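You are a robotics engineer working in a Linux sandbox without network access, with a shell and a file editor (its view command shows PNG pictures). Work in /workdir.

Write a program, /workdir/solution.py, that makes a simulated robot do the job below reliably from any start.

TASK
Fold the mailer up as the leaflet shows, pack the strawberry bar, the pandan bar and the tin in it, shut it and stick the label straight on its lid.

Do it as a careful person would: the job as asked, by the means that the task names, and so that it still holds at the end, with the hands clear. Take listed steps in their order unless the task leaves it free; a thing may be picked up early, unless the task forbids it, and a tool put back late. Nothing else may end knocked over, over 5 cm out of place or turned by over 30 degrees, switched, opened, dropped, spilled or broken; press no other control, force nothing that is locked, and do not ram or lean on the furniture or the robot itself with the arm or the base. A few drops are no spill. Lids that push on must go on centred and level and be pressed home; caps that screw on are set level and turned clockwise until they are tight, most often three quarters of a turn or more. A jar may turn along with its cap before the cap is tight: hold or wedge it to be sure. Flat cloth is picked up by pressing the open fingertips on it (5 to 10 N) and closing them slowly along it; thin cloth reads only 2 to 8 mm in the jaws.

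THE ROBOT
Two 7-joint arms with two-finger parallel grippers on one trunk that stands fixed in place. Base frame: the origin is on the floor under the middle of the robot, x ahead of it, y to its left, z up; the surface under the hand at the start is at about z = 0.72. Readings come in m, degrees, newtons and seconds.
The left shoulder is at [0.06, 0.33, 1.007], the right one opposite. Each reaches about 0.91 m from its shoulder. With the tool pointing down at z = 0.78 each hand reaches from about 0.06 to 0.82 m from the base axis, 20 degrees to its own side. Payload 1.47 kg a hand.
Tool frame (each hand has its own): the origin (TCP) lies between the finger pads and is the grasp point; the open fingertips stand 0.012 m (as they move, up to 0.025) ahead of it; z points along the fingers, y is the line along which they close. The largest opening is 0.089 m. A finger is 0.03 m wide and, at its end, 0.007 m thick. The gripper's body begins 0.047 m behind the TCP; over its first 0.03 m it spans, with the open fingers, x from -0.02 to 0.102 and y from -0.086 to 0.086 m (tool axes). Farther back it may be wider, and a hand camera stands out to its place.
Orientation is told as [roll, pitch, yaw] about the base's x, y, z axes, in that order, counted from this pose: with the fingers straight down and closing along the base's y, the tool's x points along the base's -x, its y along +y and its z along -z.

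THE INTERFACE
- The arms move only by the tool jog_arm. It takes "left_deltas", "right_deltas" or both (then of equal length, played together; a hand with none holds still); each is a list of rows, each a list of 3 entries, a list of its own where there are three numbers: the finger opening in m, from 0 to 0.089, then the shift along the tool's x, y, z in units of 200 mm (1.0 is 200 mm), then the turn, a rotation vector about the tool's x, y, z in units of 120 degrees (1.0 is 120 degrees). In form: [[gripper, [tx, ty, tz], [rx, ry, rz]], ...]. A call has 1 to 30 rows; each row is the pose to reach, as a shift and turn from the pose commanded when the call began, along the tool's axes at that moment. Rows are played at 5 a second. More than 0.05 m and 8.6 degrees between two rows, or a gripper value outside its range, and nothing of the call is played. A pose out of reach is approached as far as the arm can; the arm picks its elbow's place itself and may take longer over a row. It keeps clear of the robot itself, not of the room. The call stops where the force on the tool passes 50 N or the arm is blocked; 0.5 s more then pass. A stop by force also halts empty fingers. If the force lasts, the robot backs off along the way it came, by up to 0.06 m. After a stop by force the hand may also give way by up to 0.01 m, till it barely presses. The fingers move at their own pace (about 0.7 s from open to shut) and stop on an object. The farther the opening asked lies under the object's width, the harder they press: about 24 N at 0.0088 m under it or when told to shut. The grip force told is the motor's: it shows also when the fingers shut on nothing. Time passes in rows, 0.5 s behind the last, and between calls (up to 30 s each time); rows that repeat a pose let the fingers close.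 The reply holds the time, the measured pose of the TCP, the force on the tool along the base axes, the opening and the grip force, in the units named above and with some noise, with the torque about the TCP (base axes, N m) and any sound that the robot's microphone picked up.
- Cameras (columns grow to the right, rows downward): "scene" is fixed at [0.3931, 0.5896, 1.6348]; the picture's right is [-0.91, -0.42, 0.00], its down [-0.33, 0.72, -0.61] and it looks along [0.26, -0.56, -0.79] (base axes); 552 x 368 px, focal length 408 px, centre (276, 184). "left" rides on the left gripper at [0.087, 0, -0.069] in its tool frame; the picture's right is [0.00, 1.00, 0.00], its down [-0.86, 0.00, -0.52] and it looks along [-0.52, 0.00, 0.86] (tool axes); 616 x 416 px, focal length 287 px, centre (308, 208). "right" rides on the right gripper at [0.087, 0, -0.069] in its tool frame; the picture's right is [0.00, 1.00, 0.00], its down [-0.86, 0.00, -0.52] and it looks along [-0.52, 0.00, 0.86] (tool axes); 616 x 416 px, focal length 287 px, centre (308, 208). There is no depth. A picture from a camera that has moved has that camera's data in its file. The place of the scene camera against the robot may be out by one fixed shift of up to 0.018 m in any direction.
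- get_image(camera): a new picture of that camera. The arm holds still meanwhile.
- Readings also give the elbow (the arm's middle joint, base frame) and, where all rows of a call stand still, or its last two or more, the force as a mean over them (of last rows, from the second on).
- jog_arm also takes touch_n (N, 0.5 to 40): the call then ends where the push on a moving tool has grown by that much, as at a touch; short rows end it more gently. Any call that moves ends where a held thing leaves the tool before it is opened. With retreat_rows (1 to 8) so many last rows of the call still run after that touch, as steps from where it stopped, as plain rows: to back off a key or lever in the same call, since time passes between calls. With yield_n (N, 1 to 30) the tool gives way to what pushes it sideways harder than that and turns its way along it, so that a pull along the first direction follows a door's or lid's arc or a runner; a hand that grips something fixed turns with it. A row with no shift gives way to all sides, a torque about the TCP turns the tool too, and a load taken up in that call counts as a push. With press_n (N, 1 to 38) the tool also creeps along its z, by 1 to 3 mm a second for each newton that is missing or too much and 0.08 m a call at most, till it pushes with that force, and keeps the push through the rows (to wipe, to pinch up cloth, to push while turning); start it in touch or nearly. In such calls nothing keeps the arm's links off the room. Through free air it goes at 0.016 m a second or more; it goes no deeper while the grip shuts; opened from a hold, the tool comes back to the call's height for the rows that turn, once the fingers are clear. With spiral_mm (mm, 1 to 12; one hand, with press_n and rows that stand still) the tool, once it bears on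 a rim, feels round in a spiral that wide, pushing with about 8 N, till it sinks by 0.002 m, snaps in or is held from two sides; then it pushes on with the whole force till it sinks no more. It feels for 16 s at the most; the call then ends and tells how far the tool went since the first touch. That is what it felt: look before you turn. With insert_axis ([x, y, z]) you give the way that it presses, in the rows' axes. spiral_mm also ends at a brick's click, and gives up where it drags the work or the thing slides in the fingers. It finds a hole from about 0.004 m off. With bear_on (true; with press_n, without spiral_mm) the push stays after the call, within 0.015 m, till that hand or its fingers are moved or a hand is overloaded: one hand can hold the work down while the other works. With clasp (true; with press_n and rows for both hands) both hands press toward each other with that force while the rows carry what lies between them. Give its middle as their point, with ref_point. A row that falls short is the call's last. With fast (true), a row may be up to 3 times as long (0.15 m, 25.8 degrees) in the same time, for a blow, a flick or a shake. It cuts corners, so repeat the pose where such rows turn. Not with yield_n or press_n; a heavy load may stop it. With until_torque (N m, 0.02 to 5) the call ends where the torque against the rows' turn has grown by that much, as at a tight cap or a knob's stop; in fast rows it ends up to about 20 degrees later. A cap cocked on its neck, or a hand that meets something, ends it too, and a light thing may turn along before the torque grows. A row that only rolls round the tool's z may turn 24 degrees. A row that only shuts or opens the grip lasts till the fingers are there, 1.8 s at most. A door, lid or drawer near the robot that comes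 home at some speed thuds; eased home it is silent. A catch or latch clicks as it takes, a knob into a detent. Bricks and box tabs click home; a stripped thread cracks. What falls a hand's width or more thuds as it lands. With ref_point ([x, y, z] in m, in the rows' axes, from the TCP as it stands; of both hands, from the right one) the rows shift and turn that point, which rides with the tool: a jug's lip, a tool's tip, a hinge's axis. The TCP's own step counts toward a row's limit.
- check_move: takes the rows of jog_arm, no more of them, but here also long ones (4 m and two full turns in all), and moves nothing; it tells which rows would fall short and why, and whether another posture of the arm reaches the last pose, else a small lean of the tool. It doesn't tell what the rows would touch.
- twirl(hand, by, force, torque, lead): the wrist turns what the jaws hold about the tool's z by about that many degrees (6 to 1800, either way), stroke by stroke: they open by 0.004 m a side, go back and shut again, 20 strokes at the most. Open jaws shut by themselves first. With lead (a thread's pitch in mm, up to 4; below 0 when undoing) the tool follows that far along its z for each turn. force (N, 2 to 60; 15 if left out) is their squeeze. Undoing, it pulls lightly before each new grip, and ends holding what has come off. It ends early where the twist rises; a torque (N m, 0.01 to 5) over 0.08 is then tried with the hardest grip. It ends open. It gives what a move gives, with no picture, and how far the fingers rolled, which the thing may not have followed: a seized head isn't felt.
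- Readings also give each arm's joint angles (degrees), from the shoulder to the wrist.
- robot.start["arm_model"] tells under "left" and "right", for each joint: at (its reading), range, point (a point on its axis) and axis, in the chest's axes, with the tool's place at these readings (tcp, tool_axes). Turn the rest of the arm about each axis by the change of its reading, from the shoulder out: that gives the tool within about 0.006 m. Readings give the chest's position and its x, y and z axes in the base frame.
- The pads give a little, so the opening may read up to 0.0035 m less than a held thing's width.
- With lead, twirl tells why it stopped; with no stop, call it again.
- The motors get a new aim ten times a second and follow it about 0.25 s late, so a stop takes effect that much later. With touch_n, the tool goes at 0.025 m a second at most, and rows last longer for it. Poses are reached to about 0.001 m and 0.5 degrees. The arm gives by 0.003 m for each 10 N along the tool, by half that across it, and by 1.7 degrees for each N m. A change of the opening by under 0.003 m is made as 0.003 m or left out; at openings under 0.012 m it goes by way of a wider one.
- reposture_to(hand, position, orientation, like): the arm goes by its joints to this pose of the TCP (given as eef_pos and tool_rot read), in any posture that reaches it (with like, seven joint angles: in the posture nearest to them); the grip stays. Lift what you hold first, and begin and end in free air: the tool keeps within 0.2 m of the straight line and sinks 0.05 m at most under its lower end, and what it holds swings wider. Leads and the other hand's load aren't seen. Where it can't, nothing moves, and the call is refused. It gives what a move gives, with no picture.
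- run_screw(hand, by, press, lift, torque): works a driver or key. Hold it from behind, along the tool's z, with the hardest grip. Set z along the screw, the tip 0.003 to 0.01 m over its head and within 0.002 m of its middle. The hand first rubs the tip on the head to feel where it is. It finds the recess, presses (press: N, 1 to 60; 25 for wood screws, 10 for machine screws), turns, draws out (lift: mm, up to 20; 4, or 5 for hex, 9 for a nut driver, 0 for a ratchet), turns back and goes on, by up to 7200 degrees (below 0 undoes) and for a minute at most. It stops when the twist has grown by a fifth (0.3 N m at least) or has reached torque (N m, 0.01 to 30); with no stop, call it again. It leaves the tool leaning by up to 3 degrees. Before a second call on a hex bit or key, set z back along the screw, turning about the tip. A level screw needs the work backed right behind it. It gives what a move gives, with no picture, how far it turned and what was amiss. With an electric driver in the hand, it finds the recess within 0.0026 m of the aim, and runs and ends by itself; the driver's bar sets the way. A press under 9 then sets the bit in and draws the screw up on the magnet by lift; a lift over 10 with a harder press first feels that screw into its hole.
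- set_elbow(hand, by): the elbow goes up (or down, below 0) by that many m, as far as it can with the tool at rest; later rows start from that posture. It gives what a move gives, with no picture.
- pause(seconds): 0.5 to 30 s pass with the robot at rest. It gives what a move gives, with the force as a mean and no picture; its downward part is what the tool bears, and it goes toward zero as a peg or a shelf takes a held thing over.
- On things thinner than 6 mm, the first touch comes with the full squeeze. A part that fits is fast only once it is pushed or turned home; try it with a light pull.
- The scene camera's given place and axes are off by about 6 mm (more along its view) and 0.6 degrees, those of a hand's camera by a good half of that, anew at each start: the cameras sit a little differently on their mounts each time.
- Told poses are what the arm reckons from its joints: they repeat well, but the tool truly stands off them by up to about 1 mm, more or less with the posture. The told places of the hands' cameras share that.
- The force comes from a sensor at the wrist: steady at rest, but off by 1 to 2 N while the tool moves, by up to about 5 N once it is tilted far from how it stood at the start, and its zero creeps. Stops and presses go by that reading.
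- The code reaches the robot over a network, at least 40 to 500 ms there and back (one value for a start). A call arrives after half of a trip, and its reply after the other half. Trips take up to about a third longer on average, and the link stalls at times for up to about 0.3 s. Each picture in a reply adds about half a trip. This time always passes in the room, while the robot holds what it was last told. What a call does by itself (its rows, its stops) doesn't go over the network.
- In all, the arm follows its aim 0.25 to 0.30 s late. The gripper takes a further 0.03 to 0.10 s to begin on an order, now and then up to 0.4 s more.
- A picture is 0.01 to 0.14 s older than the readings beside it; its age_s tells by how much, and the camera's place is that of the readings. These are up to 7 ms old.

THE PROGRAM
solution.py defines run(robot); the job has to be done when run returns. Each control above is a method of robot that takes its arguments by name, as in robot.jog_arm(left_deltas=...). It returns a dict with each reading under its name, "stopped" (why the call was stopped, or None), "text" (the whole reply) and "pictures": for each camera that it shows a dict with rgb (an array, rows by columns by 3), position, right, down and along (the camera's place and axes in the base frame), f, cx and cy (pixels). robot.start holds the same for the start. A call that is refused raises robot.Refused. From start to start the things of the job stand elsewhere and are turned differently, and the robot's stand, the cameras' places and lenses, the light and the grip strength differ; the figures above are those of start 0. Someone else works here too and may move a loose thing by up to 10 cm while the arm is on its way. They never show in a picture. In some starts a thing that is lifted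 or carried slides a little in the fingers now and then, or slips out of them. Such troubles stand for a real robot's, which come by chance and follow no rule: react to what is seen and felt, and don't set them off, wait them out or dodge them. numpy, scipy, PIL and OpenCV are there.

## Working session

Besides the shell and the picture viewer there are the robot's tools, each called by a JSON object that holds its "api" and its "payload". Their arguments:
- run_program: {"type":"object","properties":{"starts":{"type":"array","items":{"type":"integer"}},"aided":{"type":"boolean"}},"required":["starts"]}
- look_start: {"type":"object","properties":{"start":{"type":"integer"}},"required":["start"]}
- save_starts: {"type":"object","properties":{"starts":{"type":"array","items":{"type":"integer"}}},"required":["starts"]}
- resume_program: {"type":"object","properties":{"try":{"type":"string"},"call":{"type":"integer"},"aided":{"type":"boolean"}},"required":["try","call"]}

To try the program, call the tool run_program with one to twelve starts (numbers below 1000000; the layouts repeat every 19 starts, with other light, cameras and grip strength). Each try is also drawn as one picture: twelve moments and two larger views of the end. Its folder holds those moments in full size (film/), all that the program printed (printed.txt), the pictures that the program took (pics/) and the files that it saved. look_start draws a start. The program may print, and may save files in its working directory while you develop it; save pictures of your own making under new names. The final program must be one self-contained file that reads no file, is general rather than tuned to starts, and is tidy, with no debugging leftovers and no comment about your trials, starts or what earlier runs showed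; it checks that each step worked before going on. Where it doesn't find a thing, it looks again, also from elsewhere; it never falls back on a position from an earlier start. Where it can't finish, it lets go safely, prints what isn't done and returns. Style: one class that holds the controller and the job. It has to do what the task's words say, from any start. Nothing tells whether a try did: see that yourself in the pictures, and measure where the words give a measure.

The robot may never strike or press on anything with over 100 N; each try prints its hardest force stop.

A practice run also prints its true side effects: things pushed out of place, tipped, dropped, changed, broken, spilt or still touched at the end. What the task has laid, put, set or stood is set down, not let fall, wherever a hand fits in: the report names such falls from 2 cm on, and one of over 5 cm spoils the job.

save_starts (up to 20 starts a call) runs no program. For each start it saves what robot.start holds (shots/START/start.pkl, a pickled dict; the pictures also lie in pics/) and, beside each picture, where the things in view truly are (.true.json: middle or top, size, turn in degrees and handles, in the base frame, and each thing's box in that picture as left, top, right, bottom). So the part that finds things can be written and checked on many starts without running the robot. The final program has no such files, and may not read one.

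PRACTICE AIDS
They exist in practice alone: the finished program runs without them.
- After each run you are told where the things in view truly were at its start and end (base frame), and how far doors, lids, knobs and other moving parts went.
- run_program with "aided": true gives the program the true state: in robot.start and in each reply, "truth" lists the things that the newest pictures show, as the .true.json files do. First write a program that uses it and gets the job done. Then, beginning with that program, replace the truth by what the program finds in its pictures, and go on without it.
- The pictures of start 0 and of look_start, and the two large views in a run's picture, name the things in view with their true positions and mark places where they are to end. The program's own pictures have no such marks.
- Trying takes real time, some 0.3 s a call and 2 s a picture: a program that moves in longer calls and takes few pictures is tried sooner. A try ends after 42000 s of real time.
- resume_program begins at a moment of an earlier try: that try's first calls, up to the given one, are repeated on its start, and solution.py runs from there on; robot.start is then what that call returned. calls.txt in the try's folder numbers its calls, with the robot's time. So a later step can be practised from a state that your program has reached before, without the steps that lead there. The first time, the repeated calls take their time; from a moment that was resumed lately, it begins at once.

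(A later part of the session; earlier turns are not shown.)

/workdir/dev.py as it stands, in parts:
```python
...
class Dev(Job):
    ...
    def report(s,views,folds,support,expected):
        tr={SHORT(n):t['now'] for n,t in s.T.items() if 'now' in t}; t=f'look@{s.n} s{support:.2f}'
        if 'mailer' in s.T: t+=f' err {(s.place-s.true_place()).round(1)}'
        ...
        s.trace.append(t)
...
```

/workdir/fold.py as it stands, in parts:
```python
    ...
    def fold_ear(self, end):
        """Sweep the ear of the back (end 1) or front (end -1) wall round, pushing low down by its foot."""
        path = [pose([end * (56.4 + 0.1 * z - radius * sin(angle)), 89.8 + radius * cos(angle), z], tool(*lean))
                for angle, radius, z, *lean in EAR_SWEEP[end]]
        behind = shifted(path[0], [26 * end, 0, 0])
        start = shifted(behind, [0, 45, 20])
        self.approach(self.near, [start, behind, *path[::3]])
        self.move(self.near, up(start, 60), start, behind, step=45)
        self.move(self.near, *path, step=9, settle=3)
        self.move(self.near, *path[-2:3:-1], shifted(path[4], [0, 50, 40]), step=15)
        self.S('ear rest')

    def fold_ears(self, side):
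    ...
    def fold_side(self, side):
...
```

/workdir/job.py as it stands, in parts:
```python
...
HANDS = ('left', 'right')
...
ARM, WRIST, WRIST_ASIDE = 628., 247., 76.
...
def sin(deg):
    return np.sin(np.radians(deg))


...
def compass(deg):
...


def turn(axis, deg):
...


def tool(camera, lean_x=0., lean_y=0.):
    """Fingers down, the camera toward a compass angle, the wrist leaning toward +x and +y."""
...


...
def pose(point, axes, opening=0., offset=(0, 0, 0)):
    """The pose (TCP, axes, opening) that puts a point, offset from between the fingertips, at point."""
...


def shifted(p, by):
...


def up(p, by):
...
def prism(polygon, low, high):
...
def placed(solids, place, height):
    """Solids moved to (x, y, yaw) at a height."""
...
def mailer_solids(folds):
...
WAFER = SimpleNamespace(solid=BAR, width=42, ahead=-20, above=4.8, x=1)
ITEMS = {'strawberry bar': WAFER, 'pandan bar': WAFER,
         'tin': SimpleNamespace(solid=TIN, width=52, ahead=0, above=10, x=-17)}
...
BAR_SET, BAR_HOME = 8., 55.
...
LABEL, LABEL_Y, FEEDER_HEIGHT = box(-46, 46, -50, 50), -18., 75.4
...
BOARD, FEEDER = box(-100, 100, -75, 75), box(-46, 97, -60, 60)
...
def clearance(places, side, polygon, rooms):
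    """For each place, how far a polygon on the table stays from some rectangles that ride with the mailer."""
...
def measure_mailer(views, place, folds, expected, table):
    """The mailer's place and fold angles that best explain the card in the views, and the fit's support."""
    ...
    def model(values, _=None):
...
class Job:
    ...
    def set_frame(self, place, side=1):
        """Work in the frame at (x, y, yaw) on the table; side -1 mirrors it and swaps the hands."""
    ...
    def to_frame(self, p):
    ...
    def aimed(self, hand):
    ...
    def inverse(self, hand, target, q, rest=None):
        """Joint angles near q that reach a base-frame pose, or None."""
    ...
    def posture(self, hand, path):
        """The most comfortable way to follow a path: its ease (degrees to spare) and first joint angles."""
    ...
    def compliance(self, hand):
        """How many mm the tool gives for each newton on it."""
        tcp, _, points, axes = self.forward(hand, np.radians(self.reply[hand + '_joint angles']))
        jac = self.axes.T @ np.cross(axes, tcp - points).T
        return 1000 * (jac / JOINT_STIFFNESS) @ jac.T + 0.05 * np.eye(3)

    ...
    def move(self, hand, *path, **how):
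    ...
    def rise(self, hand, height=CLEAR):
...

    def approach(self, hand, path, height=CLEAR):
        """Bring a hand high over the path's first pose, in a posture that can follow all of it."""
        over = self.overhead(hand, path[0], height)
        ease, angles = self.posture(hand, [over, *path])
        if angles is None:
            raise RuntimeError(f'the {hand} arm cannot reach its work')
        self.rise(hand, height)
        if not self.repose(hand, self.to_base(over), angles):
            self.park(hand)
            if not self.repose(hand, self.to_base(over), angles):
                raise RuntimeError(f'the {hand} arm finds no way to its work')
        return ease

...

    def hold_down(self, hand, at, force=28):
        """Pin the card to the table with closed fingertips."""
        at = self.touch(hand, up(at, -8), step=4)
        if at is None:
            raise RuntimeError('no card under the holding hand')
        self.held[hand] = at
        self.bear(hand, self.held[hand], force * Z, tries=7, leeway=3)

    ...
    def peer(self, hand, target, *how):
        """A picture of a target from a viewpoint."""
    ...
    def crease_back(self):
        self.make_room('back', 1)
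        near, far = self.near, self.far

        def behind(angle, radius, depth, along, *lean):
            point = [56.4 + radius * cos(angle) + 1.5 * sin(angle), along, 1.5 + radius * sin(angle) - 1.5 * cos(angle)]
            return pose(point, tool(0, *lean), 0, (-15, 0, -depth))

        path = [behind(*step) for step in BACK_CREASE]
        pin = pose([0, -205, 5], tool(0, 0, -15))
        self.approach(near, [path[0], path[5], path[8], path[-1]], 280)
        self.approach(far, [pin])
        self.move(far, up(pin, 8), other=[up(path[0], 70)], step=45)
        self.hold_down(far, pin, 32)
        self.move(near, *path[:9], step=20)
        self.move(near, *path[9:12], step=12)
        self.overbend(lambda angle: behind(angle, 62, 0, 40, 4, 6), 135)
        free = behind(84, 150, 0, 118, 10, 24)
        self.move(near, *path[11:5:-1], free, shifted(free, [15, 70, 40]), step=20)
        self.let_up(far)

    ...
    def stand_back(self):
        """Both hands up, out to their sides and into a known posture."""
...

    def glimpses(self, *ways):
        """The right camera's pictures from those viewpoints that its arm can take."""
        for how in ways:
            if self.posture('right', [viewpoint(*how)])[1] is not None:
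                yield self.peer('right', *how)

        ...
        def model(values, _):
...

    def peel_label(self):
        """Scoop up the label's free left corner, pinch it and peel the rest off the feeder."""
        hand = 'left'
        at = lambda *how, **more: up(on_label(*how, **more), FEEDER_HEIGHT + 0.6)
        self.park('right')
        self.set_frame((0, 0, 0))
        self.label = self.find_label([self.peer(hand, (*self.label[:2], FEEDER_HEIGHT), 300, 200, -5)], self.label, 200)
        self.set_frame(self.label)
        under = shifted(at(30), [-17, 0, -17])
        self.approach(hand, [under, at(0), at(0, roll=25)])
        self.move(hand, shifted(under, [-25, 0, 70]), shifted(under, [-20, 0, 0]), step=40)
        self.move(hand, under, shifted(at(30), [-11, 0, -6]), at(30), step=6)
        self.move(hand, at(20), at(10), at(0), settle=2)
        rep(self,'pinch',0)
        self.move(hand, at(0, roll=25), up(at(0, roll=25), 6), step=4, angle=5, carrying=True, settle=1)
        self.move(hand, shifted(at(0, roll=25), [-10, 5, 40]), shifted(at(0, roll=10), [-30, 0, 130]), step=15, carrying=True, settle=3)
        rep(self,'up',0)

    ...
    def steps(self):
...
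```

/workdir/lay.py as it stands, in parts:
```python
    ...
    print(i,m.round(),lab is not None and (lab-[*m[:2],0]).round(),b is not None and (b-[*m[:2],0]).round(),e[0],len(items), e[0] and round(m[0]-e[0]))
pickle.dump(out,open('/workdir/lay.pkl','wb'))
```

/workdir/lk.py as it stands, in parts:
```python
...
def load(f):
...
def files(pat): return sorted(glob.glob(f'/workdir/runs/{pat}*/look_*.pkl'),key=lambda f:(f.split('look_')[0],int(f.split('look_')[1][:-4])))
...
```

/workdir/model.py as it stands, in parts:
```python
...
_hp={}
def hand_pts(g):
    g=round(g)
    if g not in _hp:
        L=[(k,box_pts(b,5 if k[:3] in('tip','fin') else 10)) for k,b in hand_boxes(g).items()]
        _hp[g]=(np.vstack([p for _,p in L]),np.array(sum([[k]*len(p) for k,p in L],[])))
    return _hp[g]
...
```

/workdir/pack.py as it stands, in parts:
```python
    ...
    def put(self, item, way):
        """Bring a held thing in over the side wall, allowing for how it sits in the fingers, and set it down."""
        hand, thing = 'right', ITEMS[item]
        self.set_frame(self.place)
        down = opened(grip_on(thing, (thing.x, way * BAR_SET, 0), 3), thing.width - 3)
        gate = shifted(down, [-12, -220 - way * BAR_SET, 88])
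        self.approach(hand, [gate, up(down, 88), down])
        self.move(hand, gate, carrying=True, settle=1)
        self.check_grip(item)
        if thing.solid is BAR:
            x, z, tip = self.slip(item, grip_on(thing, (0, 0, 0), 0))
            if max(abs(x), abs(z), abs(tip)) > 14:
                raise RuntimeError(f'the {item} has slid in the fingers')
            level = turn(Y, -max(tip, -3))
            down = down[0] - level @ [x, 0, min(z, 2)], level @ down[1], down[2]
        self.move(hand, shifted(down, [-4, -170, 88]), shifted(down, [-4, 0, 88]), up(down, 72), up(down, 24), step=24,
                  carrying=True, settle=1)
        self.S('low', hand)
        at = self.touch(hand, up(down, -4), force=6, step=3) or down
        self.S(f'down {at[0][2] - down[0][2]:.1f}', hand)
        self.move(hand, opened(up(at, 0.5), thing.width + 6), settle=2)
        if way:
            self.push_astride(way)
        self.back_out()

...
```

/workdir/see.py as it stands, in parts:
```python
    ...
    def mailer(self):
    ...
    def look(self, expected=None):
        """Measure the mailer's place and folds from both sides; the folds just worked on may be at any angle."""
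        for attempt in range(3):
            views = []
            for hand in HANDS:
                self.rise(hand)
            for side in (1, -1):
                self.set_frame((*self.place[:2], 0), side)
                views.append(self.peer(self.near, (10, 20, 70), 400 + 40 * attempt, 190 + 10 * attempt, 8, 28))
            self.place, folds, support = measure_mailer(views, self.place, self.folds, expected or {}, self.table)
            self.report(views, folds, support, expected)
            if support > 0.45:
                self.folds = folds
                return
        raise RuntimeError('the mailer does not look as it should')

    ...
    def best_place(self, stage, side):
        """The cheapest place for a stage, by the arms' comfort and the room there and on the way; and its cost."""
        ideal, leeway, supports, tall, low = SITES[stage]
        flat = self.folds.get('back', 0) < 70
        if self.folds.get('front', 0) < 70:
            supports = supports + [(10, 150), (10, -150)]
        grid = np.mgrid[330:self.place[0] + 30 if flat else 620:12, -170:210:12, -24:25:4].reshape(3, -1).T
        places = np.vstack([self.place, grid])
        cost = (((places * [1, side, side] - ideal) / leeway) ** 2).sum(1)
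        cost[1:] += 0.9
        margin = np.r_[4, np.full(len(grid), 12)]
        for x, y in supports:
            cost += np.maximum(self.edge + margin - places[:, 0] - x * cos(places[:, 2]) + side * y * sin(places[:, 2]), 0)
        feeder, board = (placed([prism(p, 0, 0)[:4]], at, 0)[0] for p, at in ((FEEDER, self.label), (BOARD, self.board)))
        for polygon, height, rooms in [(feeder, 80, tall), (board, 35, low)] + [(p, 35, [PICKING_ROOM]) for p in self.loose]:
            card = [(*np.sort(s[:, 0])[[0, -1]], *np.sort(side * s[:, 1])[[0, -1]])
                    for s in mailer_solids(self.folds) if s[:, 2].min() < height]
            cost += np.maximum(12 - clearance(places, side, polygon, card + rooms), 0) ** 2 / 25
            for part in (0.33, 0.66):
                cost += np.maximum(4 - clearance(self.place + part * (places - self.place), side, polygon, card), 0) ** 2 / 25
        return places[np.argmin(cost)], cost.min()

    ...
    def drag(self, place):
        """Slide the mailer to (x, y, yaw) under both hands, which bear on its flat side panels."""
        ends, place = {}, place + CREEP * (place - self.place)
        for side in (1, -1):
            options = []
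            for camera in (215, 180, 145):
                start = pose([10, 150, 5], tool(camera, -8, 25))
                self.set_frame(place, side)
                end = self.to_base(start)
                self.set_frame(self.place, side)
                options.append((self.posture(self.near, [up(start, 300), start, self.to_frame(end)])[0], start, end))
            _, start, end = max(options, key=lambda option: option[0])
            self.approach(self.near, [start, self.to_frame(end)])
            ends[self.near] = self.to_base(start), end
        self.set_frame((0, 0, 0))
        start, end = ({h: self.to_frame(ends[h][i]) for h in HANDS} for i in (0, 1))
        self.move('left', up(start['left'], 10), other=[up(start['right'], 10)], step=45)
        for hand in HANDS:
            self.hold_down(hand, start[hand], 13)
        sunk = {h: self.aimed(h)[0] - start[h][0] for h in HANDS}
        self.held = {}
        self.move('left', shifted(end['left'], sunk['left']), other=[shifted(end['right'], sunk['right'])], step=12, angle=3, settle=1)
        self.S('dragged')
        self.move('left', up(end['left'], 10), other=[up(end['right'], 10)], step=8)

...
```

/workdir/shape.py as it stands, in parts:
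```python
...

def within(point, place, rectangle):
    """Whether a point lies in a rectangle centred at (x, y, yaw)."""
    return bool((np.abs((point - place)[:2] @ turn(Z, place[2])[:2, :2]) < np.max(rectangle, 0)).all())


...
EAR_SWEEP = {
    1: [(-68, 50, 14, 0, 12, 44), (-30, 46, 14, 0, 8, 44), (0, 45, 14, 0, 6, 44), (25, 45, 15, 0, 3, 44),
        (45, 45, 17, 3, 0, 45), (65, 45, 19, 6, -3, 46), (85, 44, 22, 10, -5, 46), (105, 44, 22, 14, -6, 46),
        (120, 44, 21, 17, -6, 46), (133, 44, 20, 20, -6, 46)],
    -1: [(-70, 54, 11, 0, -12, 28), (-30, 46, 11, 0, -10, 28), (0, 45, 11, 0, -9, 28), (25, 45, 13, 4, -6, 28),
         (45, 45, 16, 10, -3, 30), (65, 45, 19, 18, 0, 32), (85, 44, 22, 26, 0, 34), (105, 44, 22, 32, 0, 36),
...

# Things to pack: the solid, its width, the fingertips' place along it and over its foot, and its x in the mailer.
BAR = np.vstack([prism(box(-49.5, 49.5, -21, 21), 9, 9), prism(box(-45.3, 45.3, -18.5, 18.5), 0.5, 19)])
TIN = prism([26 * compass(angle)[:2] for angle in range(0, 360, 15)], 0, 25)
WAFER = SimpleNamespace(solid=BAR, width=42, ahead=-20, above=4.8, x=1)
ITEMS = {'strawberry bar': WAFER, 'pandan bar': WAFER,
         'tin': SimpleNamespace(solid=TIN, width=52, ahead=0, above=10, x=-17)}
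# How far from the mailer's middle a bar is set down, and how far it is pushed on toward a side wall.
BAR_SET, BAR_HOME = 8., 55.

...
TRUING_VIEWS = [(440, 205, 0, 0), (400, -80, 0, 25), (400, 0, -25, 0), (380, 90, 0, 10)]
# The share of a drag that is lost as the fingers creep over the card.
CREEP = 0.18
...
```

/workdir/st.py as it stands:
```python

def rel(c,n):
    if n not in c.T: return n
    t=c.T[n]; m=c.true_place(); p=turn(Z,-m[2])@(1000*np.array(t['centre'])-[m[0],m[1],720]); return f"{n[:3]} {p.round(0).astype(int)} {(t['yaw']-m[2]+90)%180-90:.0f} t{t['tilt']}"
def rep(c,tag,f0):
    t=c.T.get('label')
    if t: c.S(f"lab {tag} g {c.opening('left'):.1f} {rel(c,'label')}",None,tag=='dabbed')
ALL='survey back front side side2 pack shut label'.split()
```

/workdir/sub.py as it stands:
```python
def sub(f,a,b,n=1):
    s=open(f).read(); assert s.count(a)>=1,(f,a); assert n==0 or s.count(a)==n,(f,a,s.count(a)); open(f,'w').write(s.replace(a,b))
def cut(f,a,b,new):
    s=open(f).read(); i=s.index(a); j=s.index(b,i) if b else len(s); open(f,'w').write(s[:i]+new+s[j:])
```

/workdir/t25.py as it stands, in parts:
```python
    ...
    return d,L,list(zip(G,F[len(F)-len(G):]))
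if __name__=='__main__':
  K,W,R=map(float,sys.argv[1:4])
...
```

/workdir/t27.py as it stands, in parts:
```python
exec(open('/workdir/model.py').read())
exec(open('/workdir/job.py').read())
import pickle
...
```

```bash
cd /workdir && cp -r old/c9 old/c9b 2>/dev/null; mkdir -p old/c10 && cp core.py shape.py eye.py see.py fold.py pack.py flow.py old/c10/ && cat > dry2.py <<'E'
import sys,pickle,inspect,time
M={}; exec(open('/workdir/model.py').read(),M)
exec(open('/workdir/job.py').read())
np.set_printoptions(suppress=True,linewidth=200)
rep=lambda *a:0
class FakeRobot:
    class Refused(Exception): pass
    def __init__(s): s.start=pickle.load(open('/workdir/shots/8/start.pkl','rb'))
SKIP={'move','follow','touch','bear','hold_down','let_up','rise','approach','peer','overbend','glimpses'}
class Dry(Job):
    def __init__(s,L):
        Job.__init__(s,FakeRobot()); s.L=L; s.place,s.label,s.board,s.edge=L['place'].copy(),L['label'],L['board'],L['edge']
        s.q={h:np.radians(s.reply[h+'_joint angles']) for h in HANDS}; s.bad={}; s.rooms=[]; s.items=dict(L['items']); s.y={}
        s.mount={}; s.stand_back()
    def where(s):
        f=sys._getframe(1)
        while f.f_code.co_name in SKIP|{'flag','where','repose','<listcomp>','<genexpr>'}: f=f.f_back
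        return f.f_code.co_name
    def flag(s,kind,h,v):
        k=(s.where(),h[0],kind)
        if k not in s.bad or v<s.bad[k][0]: s.bad[k]=(round(v),s.place.round().astype(int).tolist())
    def S(s,t,*a):
        if t.startswith('room'):
            t=t.split(' ',1)[1]; a,b=t.split(' [')[0],t.split('-> ')[1]; t=a+re.sub(r'\.? +|\.(?=\])',' ',b).replace('[ ','[').replace(' ]',']')
            if not s.rooms or s.rooms[-1].split('cost')[0]!=t.split('cost')[0]: s.rooms.append(t)
    def repose(s,h,target,angles): s.aim[h]=target[0],target[1],s.aim[h][2]; s.q[h]=angles; return True
    def approach(s,h,path,*a):
        e=Job.approach(s,h,path,*a)
        if e<-2: s.flag('ease',h,e)
    def follow(s,hand,*path,other=None,**k):
        paths={hand:path}
        if other: paths[HANDS[hand=='left']]=other
        for h,rows in s.rows(paths,30,10).items():
            for p in rows:
                D=np.linalg.norm(p[0]-WRIST*p[1][:,2]-1000*s.chain[h]['point'][0])
                if D<205: s.flag('near',h,D)
                q=s.inverse(h,p,s.q[h])
                if q is None: s.flag('ik',h,-D)
                else: s.q[h]=q
                if p[0][2]<s.table+200:
                    P=M['hand_pts'](round(p[2]/10)*10)[0][::3]@p[1].T+p[0]
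                    for n,at,b in [('feeder',s.label,[(-46,97),(-60,60),(0,77)])]+[(n[:3],at,[(-50,50),(-21,21),(0,25)] if n!='tin' else [(-24,24),(-24,24),(0,31)]) for n,at in s.items.items()]:
                        d=M['box_sd'](np.array(b,float),(P-[*at[:2],s.table])@turn(Z,at[2])).min()
                        if d<8 and s.where() not in('peel_label','pick_up','take'): s.flag(n,h,d)
                    if P[:,0].max()>s.edge+480: s.flag('back',h,s.edge+480-P[:,0].max())
            s.aim[h]=rows[-1]
        return True
    def touch(s,h,goal,force=3,step=3):
        s.move(h,up(goal,6)); return None if force==8 else up(goal,6)
    def bear(s,*a,**k): pass
    def measured(s,h): return s.aim[h] if hasattr(s,'aim') else Job.measured(s,h)
    def force(s,h): return np.array([0,0,3.])
    def compliance(s,h): return 0.1*np.eye(3)
    def snap(s,h): return SimpleNamespace(known=1)
    def look(s,expected=None):
        for h in HANDS: s.rise(h)
        if FULL:
            for side in (1,-1):
                s.set_frame((*s.place[:2],0),side); s.peer(s.near,(10,20,70),400,190,8,28)
        s.folds={**s.folds,**(expected or {})}
    def spot(s,item,*a): return s.items[item]
    def pick_up(s,item,grip): Job.pick_up(s,item,grip); del s.items[item]
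    def put(s,item,way): Job.put(s,item,way); s.y[item]=way*BAR_HOME
    def packed_at(s,item): return s.y.get(item)
    def holds(s,i): return True
    def slip(s,*a): return 0,0,0
    def find_label(s,*a): return s.label
    def label_error(s): s.set_frame(s.place); s.peer('right',(0,LABEL_Y,77),300,-90,8,-20); return np.zeros(3),0
    def withdraw(s): raise SystemExit('setback')
    def work(s,action,*a,**w):
        try: action(*a)
        except RuntimeError as e: s.bad[(action.__name__,'',str(e)[:28])]=(0,s.place.round().astype(int).tolist()); s.held={}
        s.look({n:u for n,(_,u) in w.items()})
    def persist(s,step,*a,tries=3):
        try: step(*a,0)
        except RuntimeError as e: s.bad[(step.__name__,'',str(e)[:28])]=(0,s.place.round().astype(int).tolist()); s.held={}
def synth(seed):
    r=np.random.default_rng(seed); edge=r.choice([232,232,232,282,332,382])
    while 1:
        m=np.array([edge+r.uniform(112,190),r.uniform(-25,162),r.uniform(-30,30)]); lab=np.array([m[0]+r.uniform(108,238),m[1]+r.uniform(224,367),r.uniform(-30,30)])
        b=np.array([m[0]+r.uniform(88,260),m[1]-r.uniform(244,374),r.choice([90,90,90,0])+r.uniform(-25,25)])
        card=[(*np.sort(s[:,0])[[0,-1]],*np.sort(s[:,1])[[0,-1]]) for s in mailer_solids({})]
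        if all(clearance(m[None],1,placed([prism(p,0,0)[:4]],at,0)[0],card)[0]>20 for p,at in((FEEDER,lab),(BOARD,b))) and max(lab[0],b[0])<edge+415 and b[0]<740 and lab[0]<745: break
    return dict(place=m,label=lab,board=b,edge=edge,items=None)
def layout(i):
    L=pickle.load(open('/workdir/lay.pkl','rb')).get(i) or synth(i)
    if L['edge'] is None: L['edge']=max(e for e in(232,282,332,382) if e<L['place'][0]-105)
    if L['board'] is None: it=L['items']; L['board']=np.r_[(it['tin'][:2]*2+it['strawberry bar'][:2]+it['pandan bar'][:2])/4,it['pandan bar'][2]%180]
    if L['items'] is None:
        b=L['board']; s=1 if i%2 else -1; L['items']={n:np.r_[b[:2]+turn(Z,b[2])[:2,:2]@[s*x,y],b[2]] for n,x,y in(('strawberry bar',-40,37),('pandan bar',-40,-37),('tin',68,0))}
    return L
FULL=0
if __name__=='__main__':
    a,b=map(int,sys.argv[1].split(':'))
    for i in eval(sys.argv[2]):
        L=layout(i); c=Dry(L); t=time.time()
        for step in list(c.steps().values())[a:b]:
            try: step()
            except RuntimeError as e: print('  X',e)
        print(i,f"e{L['edge']:.0f}",' '.join(c.rooms).replace('cost ','') if len(sys.argv)>3 else '',flush=True)
        for k,v in c.bad.items(): print('     ',*k,*v,flush=True)
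E
export OMP_NUM_THREADS=1 OPENBLAS_NUM_THREADS=1; time python3 dry2.py 1:8 "[5,7,11,13]" v
```

```text
5 e232 back 1[342 58 12] 2.8 back 1[366 34 12] 1.5 front 1[450 -26 -4] 1.2 side 1[450 -26 -4] 0.2 side -1[390 34 -4] 2.5 pack 1[414 -2 -8] 1.6 shut -1[450 -26 -8] 0.9
      drag l ik -378 [388, 100, 2]
      drag r ik -425 [388, 100, 2]
      drag l near 191 [388, 100, 2]
      look l near 189 [342, 58, 12]
      look l ik -563 [450, -26, -8]
      look r ik -511 [450, -26, -8]
      scoop r ik -442 [342, 58, 12]
      raise_back r ik -367 [342, 58, 12]
      crease_back r ik -452 [366, 34, 12]
      crease_back l ik -560 [366, 34, 12]
      pin_floor r ik -485 [450, -26, -4]
      scoop l ik -504 [450, -26, -4]
      raise_front l ik -391 [450, -26, -4]
      leave_floor r ik -429 [450, -26, -4]
      crease_front r ik -433 [450, -26, -4]
      crease_front l ik -468 [450, -26, -4]
      fold_ears r ik -429 [450, -26, -4]
      fold_ear l ik -615 [450, -26, -4]
      fold_ear l back -13 [450, -26, -4]
      carry l ik -552 [450, -26, -4]
      pin_floor l ik -444 [390, 34, -4]
      fold_ear r ease -5 [390, 34, -4]
      fold_ear r ik -327 [390, 34, -4]
      fold_ear r near 160 [390, 34, -4]
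      fold_side r ik -499 [390, 34, -4]
      take r back -10 [414, -2, -8]
      pick_up r back -10 [414, -2, -8]
      put r back -10 [414, -2, -8]
      put r ik -624 [414, -2, -8]
      back_out r ik -564 [414, -2, -8]
      find r ik -605 [414, -2, -8]
      take r ik -596 [414, -2, -8]
      pick_up r ik -557 [414, -2, -8]
      fold_wing r ik -538 [450, -26, -8]
      fold_wing l ik -644 [450, -26, -8]
      let_go_tuck r ik -496 [450, -26, -8]
      let_go_tuck l ik -545 [450, -26, -8]
      steady_box r ik -432 [450, -26, -8]
      tuck_in l ik -600 [450, -26, -8]
      shut_lid r ik -370 [450, -26, -8]
      press_lid l ik -555 [450, -26, -8]
      peel_label l ik -549 [450, -26, -8]
      lay_label l ik -377 [450, -26, -8]
      leave_label r ik -480 [450, -26, -8]
      leave_label l ik -312 [450, -26, -8]
      park l ik -319 [450, -26, -8]
      press_label r ik -532 [450, -26, -8]
      label_error r ik -538 [450, -26, -8]
7 e233 back 1[378 46 12] 1.1 front -1[426 22 0] 1.4 side 1[402 -2 -4] 2.3 side -1[450 118 -4] 2.3 pack 1[402 22 -20] 3.1 shut -1[438 -26 -8] 1.2
      drag l ik -491 [419, 91, -21]
      drag l feeder -4 [419, 91, -21]
      drag r ik -436 [378, 46, 12]
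      look r ik -593 [450, 118, -4]
      scoop r ik -498 [450, 118, -4]
      raise_back r ik -386 [378, 46, 12]
      crease_back r ik -464 [378, 46, 12]
      crease_back l ik -568 [378, 46, 12]
      pin_floor l ik -450 [450, 118, -4]
      scoop l ik -459 [402, -2, -4]
      raise_front r ik -372 [426, 22, 0]
      leave_floor l ik -378 [426, 22, 0]
      look l ik -556 [438, -26, -8]
      crease_front l ik -430 [426, 22, 0]
      crease_front r ik -466 [426, 22, 0]
      carry l ik -510 [426, 22, 0]
      pin_floor r ik -467 [402, -2, -4]
      fold_ears r ik -406 [402, -2, -4]
      fold_ear l ik -358 [402, -2, -4]
      fold_ear l near 182 [402, -2, -4]
      leave_floor r ik -406 [402, -2, -4]
      fold_side l ik -481 [402, -2, -4]
      fold_ear r ik -577 [450, 118, -4]
      fold_side r ik -524 [450, 118, -4]
      take r ik -587 [402, 22, -20]
      pick_up r ik -546 [402, 22, -20]
      put r ik -615 [402, 22, -20]
      push_astride r ik -561 [402, 22, -20]
      back_out r ik -593 [402, 22, -20]
      find r ik -638 [402, 22, -20]
      fold_wing r ik -527 [438, -26, -8]
      fold_wing l ik -633 [438, -26, -8]
      let_go_tuck r ik -486 [438, -26, -8]
      let_go_tuck l ik -535 [438, -26, -8]
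      steady_box r ik -422 [438, -26, -8]
      tuck_in l ik -597 [438, -26, -8]
      shut_lid r ik -359 [438, -26, -8]
      peel_label l ik -304 [438, -26, -8]
      lay_label l ik -372 [438, -26, -8]
      leave_label r ik -470 [438, -26, -8]
      press_label r ik -523 [438, -26, -8]
      label_error r ik -530 [438, -26, -8]
11 e283 back 1[378 34 8] 1.4 front 1[438 46 -12] 3.2 side -1[414 118 0] 2.7 side 1[450 -14 0] 1.0 pack 1[450 106 0] 4.5 shut -1[450 -14 -8] 0.9
      drag l ik -403 [407, 73, -1]
      drag r ik -419 [407, 73, -1]
      look l ik -556 [450, -14, -8]
      scoop r ik -497 [414, 118, 0]
      scoop l ik -571 [378, 34, 8]
      raise_back r ik -372 [378, 34, 8]
      look r ik -616 [450, 106, 0]
      crease_back r ik -446 [378, 34, 8]
      crease_back l ik -584 [378, 34, 8]
      pin_floor r ik -492 [450, -14, 0]
      leave_floor r ik -438 [450, -14, 0]
      crease_front r ik -404 [438, 46, -12]
      crease_front l ik -397 [438, 46, -12]
      carry l ik -498 [438, 46, -12]
      pin_floor l ik -422 [414, 118, 0]
      fold_ears l ik -355 [414, 118, 0]
      fold_ear r ik -568 [414, 118, 0]
      fold_side r ik -507 [414, 118, 0]
      carry r ik -599 [414, 118, 0]
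      fold_ears r ik -438 [450, -14, 0]
      fold_ear l ik -592 [450, -14, 0]
      put r ik -630 [450, 106, 0]
      push_astride r ik -634 [450, 106, 0]
      take r ik -602 [450, 106, 0]
      pick_up r ik -563 [450, 106, 0]
      back_out r ik -660 [450, 106, 0]
      find r ik -692 [450, 106, 0]
      fold_wing r ik -539 [450, -14, -8]
      fold_wing l ik -642 [450, -14, -8]
      let_go_tuck r ik -499 [450, -14, -8]
      let_go_tuck l ik -541 [450, -14, -8]
      steady_box r ik -434 [450, -14, -8]
      tuck_in l ik -599 [450, -14, -8]
      shut_lid r ik -373 [450, -14, -8]
      peel_label l ik -345 [450, -14, -8]
      lay_label l ik -368 [450, -14, -8]
      leave_label r ik -483 [450, -14, -8]
      leave_label l ik -302 [450, -14, -8]
      park l ik -311 [450, -14, -8]
      press_label r ik -539 [450, -14, -8]
      label_error r ik -545 [450, -14, -8]
13 e234 back 1[366 118 12] 2.2 front 1[402 -26 -8] 2.3 side 1[390 -2 0] 2.8 side -1[342 70 -8] 6.2 pack 1[354 -26 -12] 5.5 shut -1[426 -2 -8] 2.1
      drag r ik -450 [366, 118, 12]
      look r ik -549 [342, 70, -8]
      scoop r ik -493 [366, 118, 12]
      raise_back r ik -427 [366, 118, 12]
      crease_back r ik -477 [366, 118, 12]
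      crease_back l ik -576 [366, 118, 12]
      look l ik -534 [426, -2, -8]
      drag l ik -398 [366, 118, 12]
      pin_floor r ik -460 [390, -2, 0]
      scoop l ik -463 [402, -26, -8]
      raise_front l ik -357 [402, -26, -8]
      leave_floor r ik -398 [390, -2, 0]
      crease_front r ik -380 [402, -26, -8]
      crease_front l ik -441 [402, -26, -8]
      carry l ik -522 [402, -26, -8]
      fold_ears r ik -398 [390, -2, 0]
      fold_ear l ease -5 [390, -2, 0]
      fold_ear l ik -331 [390, -2, 0]
      fold_ear l near 155 [390, -2, 0]
      fold_side l ik -474 [390, -2, 0]
      carry r ik -501 [390, -2, 0]
      pin_floor l ik -398 [342, 70, -8]
      fold_ears l ik -323 [342, 70, -8]
      fold_ear r ease -4 [342, 70, -8]
      fold_ear r ik -290 [342, 70, -8]
      fold_ear r near 160 [342, 70, -8]
      leave_floor l ik -323 [342, 70, -8]
      fold_side r ik -500 [342, 70, -8]
      take r ik -603 [354, -26, -12]
      pick_up r ik -564 [354, -26, -12]
      put r ik -631 [354, -26, -12]
      back_out r ik -516 [354, -26, -12]
      find r ik -565 [354, -26, -12]
      fold_wing r ik -517 [426, -2, -8]
      fold_wing l ik -585 [426, -2, -8]
      let_go_tuck r ik -482 [426, -2, -8]
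      let_go_tuck l ik -522 [426, -2, -8]
      steady_box r ik -417 [426, -2, -8]
      tuck_in l ik -581 [426, -2, -8]
      shut_lid r ik -353 [426, -2, -8]
      press_lid l ik -525 [426, -2, -8]
      peel_label l ik -526 [426, -2, -8]
      lay_label l ik -346 [426, -2, -8]
      leave_label r ik -466 [426, -2, -8]
      leave_label l ik -279 [426, -2, -8]
      park l ik -294 [426, -2, -8]
      press_label r ik -528 [426, -2, -8]
      label_error r ik -537 [426, -2, -8]
real	1m12.684s
user	0m55.167s
sys	0m17.468s
```

```bash
cd /workdir && sed -i 's/s.q\[h\]=angles; return True/s.q[h]=np.radians(angles); return True/' dry2.py && python3 - <<'E'
from sub import *
sub('dry2.py',"        for k,v in c.bad.items(): print('     ',*k,*v,flush=True)","""        G={}
        for k,v in c.bad.items(): G.setdefault(str(v[1]),[]).append(f"{' '.join(k)} {v[0]}")
        for k,v in G.items(): print('    ',k,'; '.join(v)[:260],flush=True)""")
E
export OMP_NUM_THREADS=1 OPENBLAS_NUM_THREADS=1; (python3 dry2.py 1:8 "[5,7]" > v/o1 &  python3 dry2.py 1:8 "[11,13]" > v/o2; wait); cat v/o1 v/o2
```

```text
5 e232 
     [388, 100, 2] drag l near 191
     [342, 58, 12] look l near 189; look l ik -198
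     [450, -26, -4] fold_ear l back -13
     [390, 34, -4] fold_ear r ease -5; fold_ear r near 160; fold_ear r ik -184
     [414, -2, -8] take r back -10; pick_up r back -10; put r back -10
7 e233 
     [419, 91, -21] drag l feeder -4
     [402, -2, -4] fold_ear l near 182; fold_ear l ik -194
11 e283 
     [438, 46, -12] leave_floor r ik -353; look r ik -336
     [450, -14, -8] park l ik -311
13 e234 
     [390, -2, 0] fold_ear l ease -5; fold_ear l near 155; fold_ear l ik -196
     [342, 70, -8] fold_ear r ease -4; fold_ear r near 160; fold_ear r ik -184
```

```bash
cd /workdir && python3 - <<'E'
from sub import *
sub('shape.py',"-1: [(-70, 54, 11, 0, -12, 28),","-1: [(-70, 54, 11, 0, -3, 20),")
sub('fold.py',"start = shifted(behind, [0, 45, 20])","start = shifted(behind, [0, 45 * (end > 0), 20])")
sub('shape.py',"width=52, ahead=0, above=10, x=-17","width=52, ahead=0, above=14, x=-17")
sub('shape.py',"BAR_SET, BAR_HOME = 8., 55.","BAR_SET, BAR_HOME = 8., 52.")
E
./mk.sh "survey end"; cat > t31.py <<'E'
import sys; sys.argv=['']
exec(open('dry2.py').read().replace("__name__=='__main__'","0"))
c=Dry(layout(8)); c.place=np.array([400.,0,0]); c.set_frame(c.place); rec=[]
def follow(hand,*path,other=None,**k):
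    for p in c.rows({hand:path},8,8)[hand]: rec.append(c.to_frame(p)); c.aim[hand]=p
    return True
c.follow=follow; c.fold_ear(-1); far=pose([-18,-12,3-15*sin(-11)],tool(180,-3,-11))
last=None
for p in rec:
    if p[0][2]>150: continue
    tip=p[0]+25*p[1][:,2]
    if tip[0]>-78: break
    r=[M['clear'](p,dict(back=90,front=f,Lfe=a,Lbe=80),far,lim=14) for a,f in((-45,85),(-33,90))]
    if r!=last: print(tip.round(),r)
    last=r
E
python3 t31.py
cat > t32.py <<'E'
import sys; sys.argv=['']
exec(open('dry2.py').read().replace("__name__=='__main__'","0"))
L=layout(8); L['label']=np.array([2000.,0,0]); L['items']={}; L['edge']=900
for x in (335,350,365,380,395):
  for y,yaw in ((-110,0),(-60,8),(-60,-8),(0,0),(0,8),(0,-8),(50,0)):
    c=Dry(L); c.place=np.array([x,y,yaw],float); c.make_room=lambda *a:c.set_frame(c.place)
    try: c.fold_ears(1); c.fold_side(1)
    except RuntimeError as e: print('X',e,end=' ')
    print(x,y,yaw,'; '.join(f"{' '.join(k)} {v[0]}" for k,v in c.bad.items()),end=' | ')
  print()
E
OMP_NUM_THREADS=1 python3 t32.py
```

```text
[-134.  108.  121.] [[], []]
[-128.  108.   10.] [[(11, 'lnk-/Lfe')], []]
[-121.  108.   10.] [[(5, 'lnk-/Lfe')], []]
[-115.  108.   10.] [[(-1, 'lnk-/Lfe')], [(11, 'lnk-/Lfe')]]
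[-108.  108.   10.] [[(-5, 'fin-/Lfe')], [(5, 'lnk-/Lfe')]]
[-103.  112.   10.] [[(-7, 'fin-/Lfe')], [(0, 'lnk-/Lfe')]]
[-97. 117.  10.] [[(-10, 'lnk+/Lfe')], [(-4, 'fin-/Lfe')]]
[-91. 121.  10.] [[(-8, 'lnk+/Lfe')], [(-7, 'fin-/Lfe')]]
[-86. 125.  10.] [[(-6, 'fin+/Lfe')], [(-9, 'lnk+/Lfe')]]
[-80. 129.  10.] [[(-3, 'lnk+/Lfe')], [(-7, 'lnk+/Lfe')]]
335 -110 0 fold_side l ik -529 | 335 -60 8 fold_ear l near 197 | 335 -60 -8  | 335 0 0 fold_ear l ease -4; fold_ear l near 174; fold_ear l ik -201 | 335 0 8 fold_ear l near 155; fold_ear l ik -191; fold_side l near 199 | 335 0 -8 fold_ear l ease -4; fold_ear l near 192 | X the left arm cannot reach its work 335 50 0  | 
350 -110 0 fold_side l ik -536 | 350 -60 8  | 350 -60 -8  | 350 0 0 fold_ear l near 187 | 350 0 8 fold_ear l near 167 | 350 0 -8 fold_ear l near 204 | X the left arm cannot reach its work 350 50 0  | 
365 -110 0  | 365 -60 8  | 365 -60 -8  | 365 0 0 fold_ear l near 201 | 365 0 8 fold_ear l near 179 | 365 0 -8  | 365 50 0 fold_ear l ease -9; fold_ear l near 176; fold_ear l ik -186 | 
380 -110 0  | 380 -60 8  | 380 -60 -8  | 380 0 0  | 380 0 8 fold_ear l near 192 | 380 0 -8  | 380 50 0 fold_ear l ease -5; fold_ear l near 190 | 
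395 -110 0  | 395 -60 8  | 395 -60 -8  | 395 0 0  | 395 0 8 fold_ear l near 205 | 395 0 -8  | 395 50 0 fold_ear l near 203 | 
```

```bash
cd /workdir && python3 - <<'E'
from sub import *
sub('shape.py',"-1: [(-70, 54, 11, 0, -3, 20), (-30, 46, 11, 0, -10, 28), (0, 45, 11, 0, -9, 28), (25, 45, 13, 4, -6, 28),\n         (45, 45, 16, 10, -3, 30), (65, 45, 19, 18, 0, 32), (85, 44, 22, 26, 0, 34), (105, 44, 22, 32, 0, 36),\n         (120, 44, 21, 36, 0, 38), (133, 44, 20, 38, 0, 40)]}",
"-1: [(-77, 80, 11, 0, -2, 18), (-68, 54, 11, 0, -8, 25), (-30, 46, 11, 0, -10, 28), (0, 45, 11, 0, -9, 28),\n         (25, 45, 13, 4, -6, 28), (45, 45, 16, 10, -3, 30), (65, 45, 19, 18, 0, 32), (85, 44, 22, 26, 0, 34),\n         (105, 44, 22, 32, 0, 36), (120, 44, 21, 36, 0, 38), (133, 44, 20, 38, 0, 40)]}")
sub('shape.py',"1: [(-68, 50, 14, 0, 12, 44), (-30, 46, 14, 0, 8, 44), (0, 45, 14, 0, 6, 44), (25, 45, 15, 0, 3, 44),\n        (45, 45, 17, 3, 0, 45), (65, 45, 19, 6, -3, 46), (85, 44, 22, 10, -5, 46), (105, 44, 22, 14, -6, 46),\n        (120, 44, 21, 17, -6, 46), (133, 44, 20, 20, -6, 46)],",
"1: [(-75.5, 75, 14, 0, 12, 44), (-68, 50, 14, 0, 12, 44), (-30, 46, 14, 0, 8, 44), (0, 45, 14, 0, 6, 44),\n        (25, 45, 15, 0, 3, 44), (45, 45, 17, 3, 0, 45), (65, 45, 19, 6, -3, 46), (85, 44, 22, 10, -5, 46),\n        (105, 44, 22, 14, -6, 46), (120, 44, 21, 17, -6, 46), (133, 44, 20, 20, -6, 46)],")
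sub('fold.py',"""        behind = shifted(path[0], [26 * end, 0, 0])
        start = shifted(behind, [0, 45 * (end > 0), 20])
        self.approach(self.near, [start, behind, *path[::3]])
        self.move(self.near, up(start, 60), start, behind, step=45)
        self.move(self.near, *path, step=9, settle=3)
        self.move(self.near, *path[-2:3:-1], shifted(path[4], [0, 50, 40]), step=15)""",
"""        start = shifted(path[0], [0, 45 * (end > 0), 20])
        self.approach(self.near, [start, path[0], *path[1::3]])
        self.move(self.near, up(start, 60), start, path[0], step=45)
        self.move(self.near, *path[1:], step=9, settle=3)
        self.move(self.near, *path[-2:4:-1], shifted(path[5], [0, 50, 40]), step=15)""")
sub('see.py',"""        feeder, board = (placed""","""        if stage == 'side':
            cost += np.maximum(205 - clearance(places, side, [(60, 330 * side)], [(-150, -120, 225, 245)]), 0) ** 2 / 50
        feeder, board = (placed""")
sub('pack.py',"at = self.touch(hand, up(down, -4), force=6, step=3) or down","at = self.touch(hand, up(down, thing.lowest), force=6, step=3) or self.aimed(hand)")
sub('shape.py',"# Things to pack: the solid, its width, the fingertips' place along it and over its foot, and its x in the mailer.",
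"# Things to pack: the solid, its width, the fingertips' place along it and over its foot, its x in the mailer, and\n# how low it is brought (the tin stops short, so that the fingers do not spread the bars into the lid wings' way).")
sub('shape.py',"above=4.8, x=1)","above=4.8, x=3, lowest=-4)")
sub('shape.py',"above=14, x=-17)","above=14, x=-17, lowest=4.5)")
E
./mk.sh "survey end"; export OMP_NUM_THREADS=1 OPENBLAS_NUM_THREADS=1; (python3 dry2.py 1:8 "range(0,19,2)" > v/o1 &  python3 dry2.py 1:8 "range(1,19,2)" > v/o2; wait); cat v/o1 v/o2
```

```text
0 e383 
     [462, 34, 0] leave_floor l ik -391; look l ik -414
2 e332 
     [450, -38, 0] leave_floor r ik -379; look r ik -390
4 e232 
     [378, -26, 8] crease_back l back -6
     [426, 22, 0] crease_front l feeder 8
     [450, 34, -4] back_out r ik -406; find r ik -413
     [450, -26, -8] park l ik -319
6 e282 
     [450, 46, 0] crease_front l feeder 8
     [450, 22, -4] back_out r ik -399; find r ik -425
8 e232 
     [402, 34, 12] crease_back l back -15
     [450, 46, 4] crease_front l feeder 8
     [450, -38, 0] leave_floor r ik -379; look r ik -390
10 e382 
     [426, 34, 16] drag l feeder 6
     [546, 70, -8] leave_floor r ik -440; look r ik -472
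12 e282 
     [402, 82, -8] fold_side r ik -545
14 e383 
     [462, -38, 0] leave_floor r ik -390; look r ik -428
     [462, 34, 0] leave_floor l ik -391; look l ik -414; find r ik -455
     [474, -26, -8] lay_label l ik -352
16 e381 
     [462, -38, 0] leave_floor r ik -390; look r ik -428
     [462, 34, 0] leave_floor l ik -391; look l ik -414; find r ik -455
18 e282 
     [450, -38, 0] leave_floor r ik -379; look r ik -390
1 e232 
     [390, -38, 8] crease_back l back -18
3 e234 
     [424, 41, -4] drag l feeder 1
     [414, 10, 12] crease_back l back -26
     [426, 10, 4] raise_front l ik -316
     [450, -14, -8] take r back -6; pick_up r back -6
5 e232 
     [388, 100, 2] drag l near 191
     [342, 58, 12] look l near 189; look l ik -198
     [450, -26, -4] fold_ear l back -13
     [402, 82, -8] fold_side r ik -545
     [414, -2, -8] take r back -10; pick_up r back -10; put r back -10
7 e233 
     [419, 91, -21] drag l feeder -4
9 e332 
     [450, -38, 0] leave_floor r ik -379; look r ik -390
11 e283 
     [438, 46, -12] leave_floor r ik -353; look r ik -336
     [450, -14, -8] park l ik -311
13 e234 
15 e232 
     [376, 30, 27] drag l near 190
     [402, 34, 12] crease_back l back -16
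     [450, 34, 4] fold_ear r back -13
     [450, -26, -8] peel_label l near 200
17 e332 
     [498, 22, 0] leave_floor l ik -425; look l ik -462
     [450, -38, 0] leave_floor r ik -379; look r ik -390
     [450, -14, -8] park l ik -311
```

```bash
cd /workdir && python3 - <<'E'
from sub import *
sub('see.py',"""        feeder, board = (placed([prism(p, 0, 0)[:4]], at, 0)[0] for p, at in ((FEEDER, self.label), (BOARD, self.board)))
""","""        feeder, board = footprint(FEEDER, self.label), footprint(BOARD, self.board)
""")
sub('shape.py',"def within(point","""def footprint(polygon, place):
    return placed([prism(polygon, 0, 0)[:len(polygon)]], place, 0)[0]


def within(point""")
sub('see.py',"""            options = []
            for camera in (215, 180, 145):
                start = pose([10, 150, 5], tool(camera, -8, 25))
""","""            room = clearance(np.array([self.place, place]), side, footprint(FEEDER, self.label), [(-60, 50, 120, 245)])
            options = []
            for camera in (215, 180, 145):
                start = pose([np.interp(room.min(), (-20, 10), (-30, 10)), 150, 5], tool(camera, -8, 25))
""")
E
./mk.sh "survey end"; export OMP_NUM_THREADS=1 OPENBLAS_NUM_THREADS=1; sed -i "s/if q is None: s.flag('ik',h,-D)/if q is None: (D<230 or D>690) and s.flag('ik',h,-D)/; s/s.edge+480/s.edge+505/g" dry2.py; python3 dry2.py 1:2 "[3,7,10]";  (python3 dry2.py 1:8 "range(100,112)" > v/o1 &  python3 dry2.py 1:8 "range(112,124)" > v/o2; wait); cat v/o1 v/o2 | tr '\n' ' ' | sed 's/  */ /g; s/ \(1[0-9][0-9] e\)/\n\1/g'
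```

```text
3 e234 
     [414, 10, 12] crease_back l back -1
7 e233 
     [419, 91, -21] drag l near 188
     [378, 46, 12] look l near 186; look l ik -220
10 e382 
100 e332
101 e232
102 e232
103 e282
104 e332
105 e232 [414, -26, 8] crease_back l back -17
106 e282
107 e232
108 e232 [450, 94, 0] crease_front l feeder 8
109 e282
110 e282
111 e232
112 e232 [348, 129, 28] raise_back the left arm cannot reach it 0; crease_back the left arm cannot reach it 0; raise_front the left arm cannot reach it 0; crease_front the left arm cannot reach it 0
113 e232
114 e232
115 e282
116 e232
117 e232
118 e232 [414, 130, 4] crease_front l feeder 8
119 e232
120 e232
121 e232 [450, -26, -8] peel_label l near 204
122 e382
123 e232 
```

```bash
cd /workdir && python3 - <<'E'
from sub import *
sub('see.py',"""            for camera in (215, 180, 145):
                start = pose([np.interp(room.min(), (-20, 10), (-30, 10)), 150, 5], tool(camera, -8, 25))
""","""            for how in DRAG_HOLDS[:3 if self.folds.get('back', 0) > 20 else None]:
                start = pose([np.interp(room.min(), (-20, 10), (-30, 10)), 150, 5], tool(*how))
""")
sub('see.py',"""                options.append((self.posture(self.near, [up(start, 300), start, self.to_frame(end)])[0], start, end))
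""","""                ease = self.posture(self.near, [up(start, 300), up(start, 70), start, self.to_frame(end)])[0]
                options.append((ease - how[1], start, end))
""")
sub('shape.py',"# The share of a drag","""# Ways to bear on a side panel: camera, lean toward x, lean toward y. The last two need the lid lying flat.
DRAG_HOLDS = [(215, -8, 25), (180, -8, 25), (145, -8, 25), (180, 8, 8), (145, 8, 8)]
# The share of a drag""")
E
./mk.sh "survey end"; export OMP_NUM_THREADS=1 OPENBLAS_NUM_THREADS=1; python3 dry2.py 1:3 "[112,5,7,15,13,8]" v
cat > t33.py <<'E'
exec(open('lk.py').read())
r=np.random.default_rng(0)
for f in files('071_start58')[::2]:
    d=load(f); out=[]
    for k in range(4):
        a=r.uniform(0,360); off=np.r_[(50,70,100,100)[k]*compass(a)[:2],r.uniform(-20,20)]
        t=time.time(); p,fo,s=measure_mailer(d['V'],d['tp']+off,d['found'],{},720.)
        out.append(f"{np.abs(p-d['tp']).max():.0f}/{s:.2f}")
    print(f[-12:],out,round(time.time()-t,1))
E
python3 t33.py
```

```text
112 e232 back 1[366 106 12] 2.0 front -1[474 130 0] 2.8
5 e232 back 1[342 58 12] 2.8 back 1[366 34 12] 1.5 front 1[450 -26 -4] 1.2
     [388, 100, 2] drag l near 191
     [342, 58, 12] look l near 189; look l ik -198
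7 e233 back 1[378 46 12] 1.1 front -1[426 22 0] 1.4
     [419, 91, -21] drag l near 188
     [378, 46, 12] look l near 186; look l ik -220
15 e232 back 1[402 34 12] 0.9 front 1[438 -14 0] 1.2
13 e234 back 1[366 118 12] 2.2 front 1[402 -26 -8] 2.3
8 e232 back 1[402 34 12] 0.9 front -1[450 46 4] 1.3
     [450, 46, 4] crease_front l feeder 8
/look_61.pkl ['1/0.95', '1/0.95', '1/0.95', '1/0.95'] 0.1
look_117.pkl ['0/0.92', '0/0.92', '0/0.92', '0/0.91'] 0.2
look_180.pkl ['1/0.92', '1/0.92', '1/0.92', '1/0.92'] 0.2
look_220.pkl ['0/0.93', '0/0.93', '0/0.93', '0/0.93'] 0.2
look_264.pkl ['0/0.95', '0/0.95', '0/0.94', '0/0.95'] 0.2
look_330.pkl ['0/0.94', '0/0.93', '0/0.93', '0/0.94'] 0.2
look_416.pkl ['0/0.97', '0/0.97', '0/0.96', '0/0.97'] 0.2
look_518.pkl ['1/0.95', '1/0.95', '1/0.97', '55/0.18'] 0.2
look_554.pkl ['0/0.93', '62/0.07', '1/0.96', '1/0.96'] 0.2
look_612.pkl ['1/1.00', '1/1.00', '0/0.96', '1/1.00'] 0.2
```

```bash
cd /workdir && python3 - <<'E'
from sub import *
sub('see.py',"""            self.place, folds, support = measure_mailer(views, self.place, self.folds, expected or {}, self.table)
            self.report(views, folds, support, expected)
            if support > 0.45:
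                self.folds = folds
                return
""","""            for aside in (0 * X, *(70 * compass(angle) for angle in range(0, 360, 60))):
                place, folds, support = measure_mailer(views, self.place + aside, self.folds, expected or {}, self.table)
                if support > 0.45:
                    self.place, self.folds = place, folds
                    self.report(views, folds, support, expected)
                    return
            self.report(views, folds, support, expected)
""")
E
./mk.sh "survey end"
```

```text
(no output)
```

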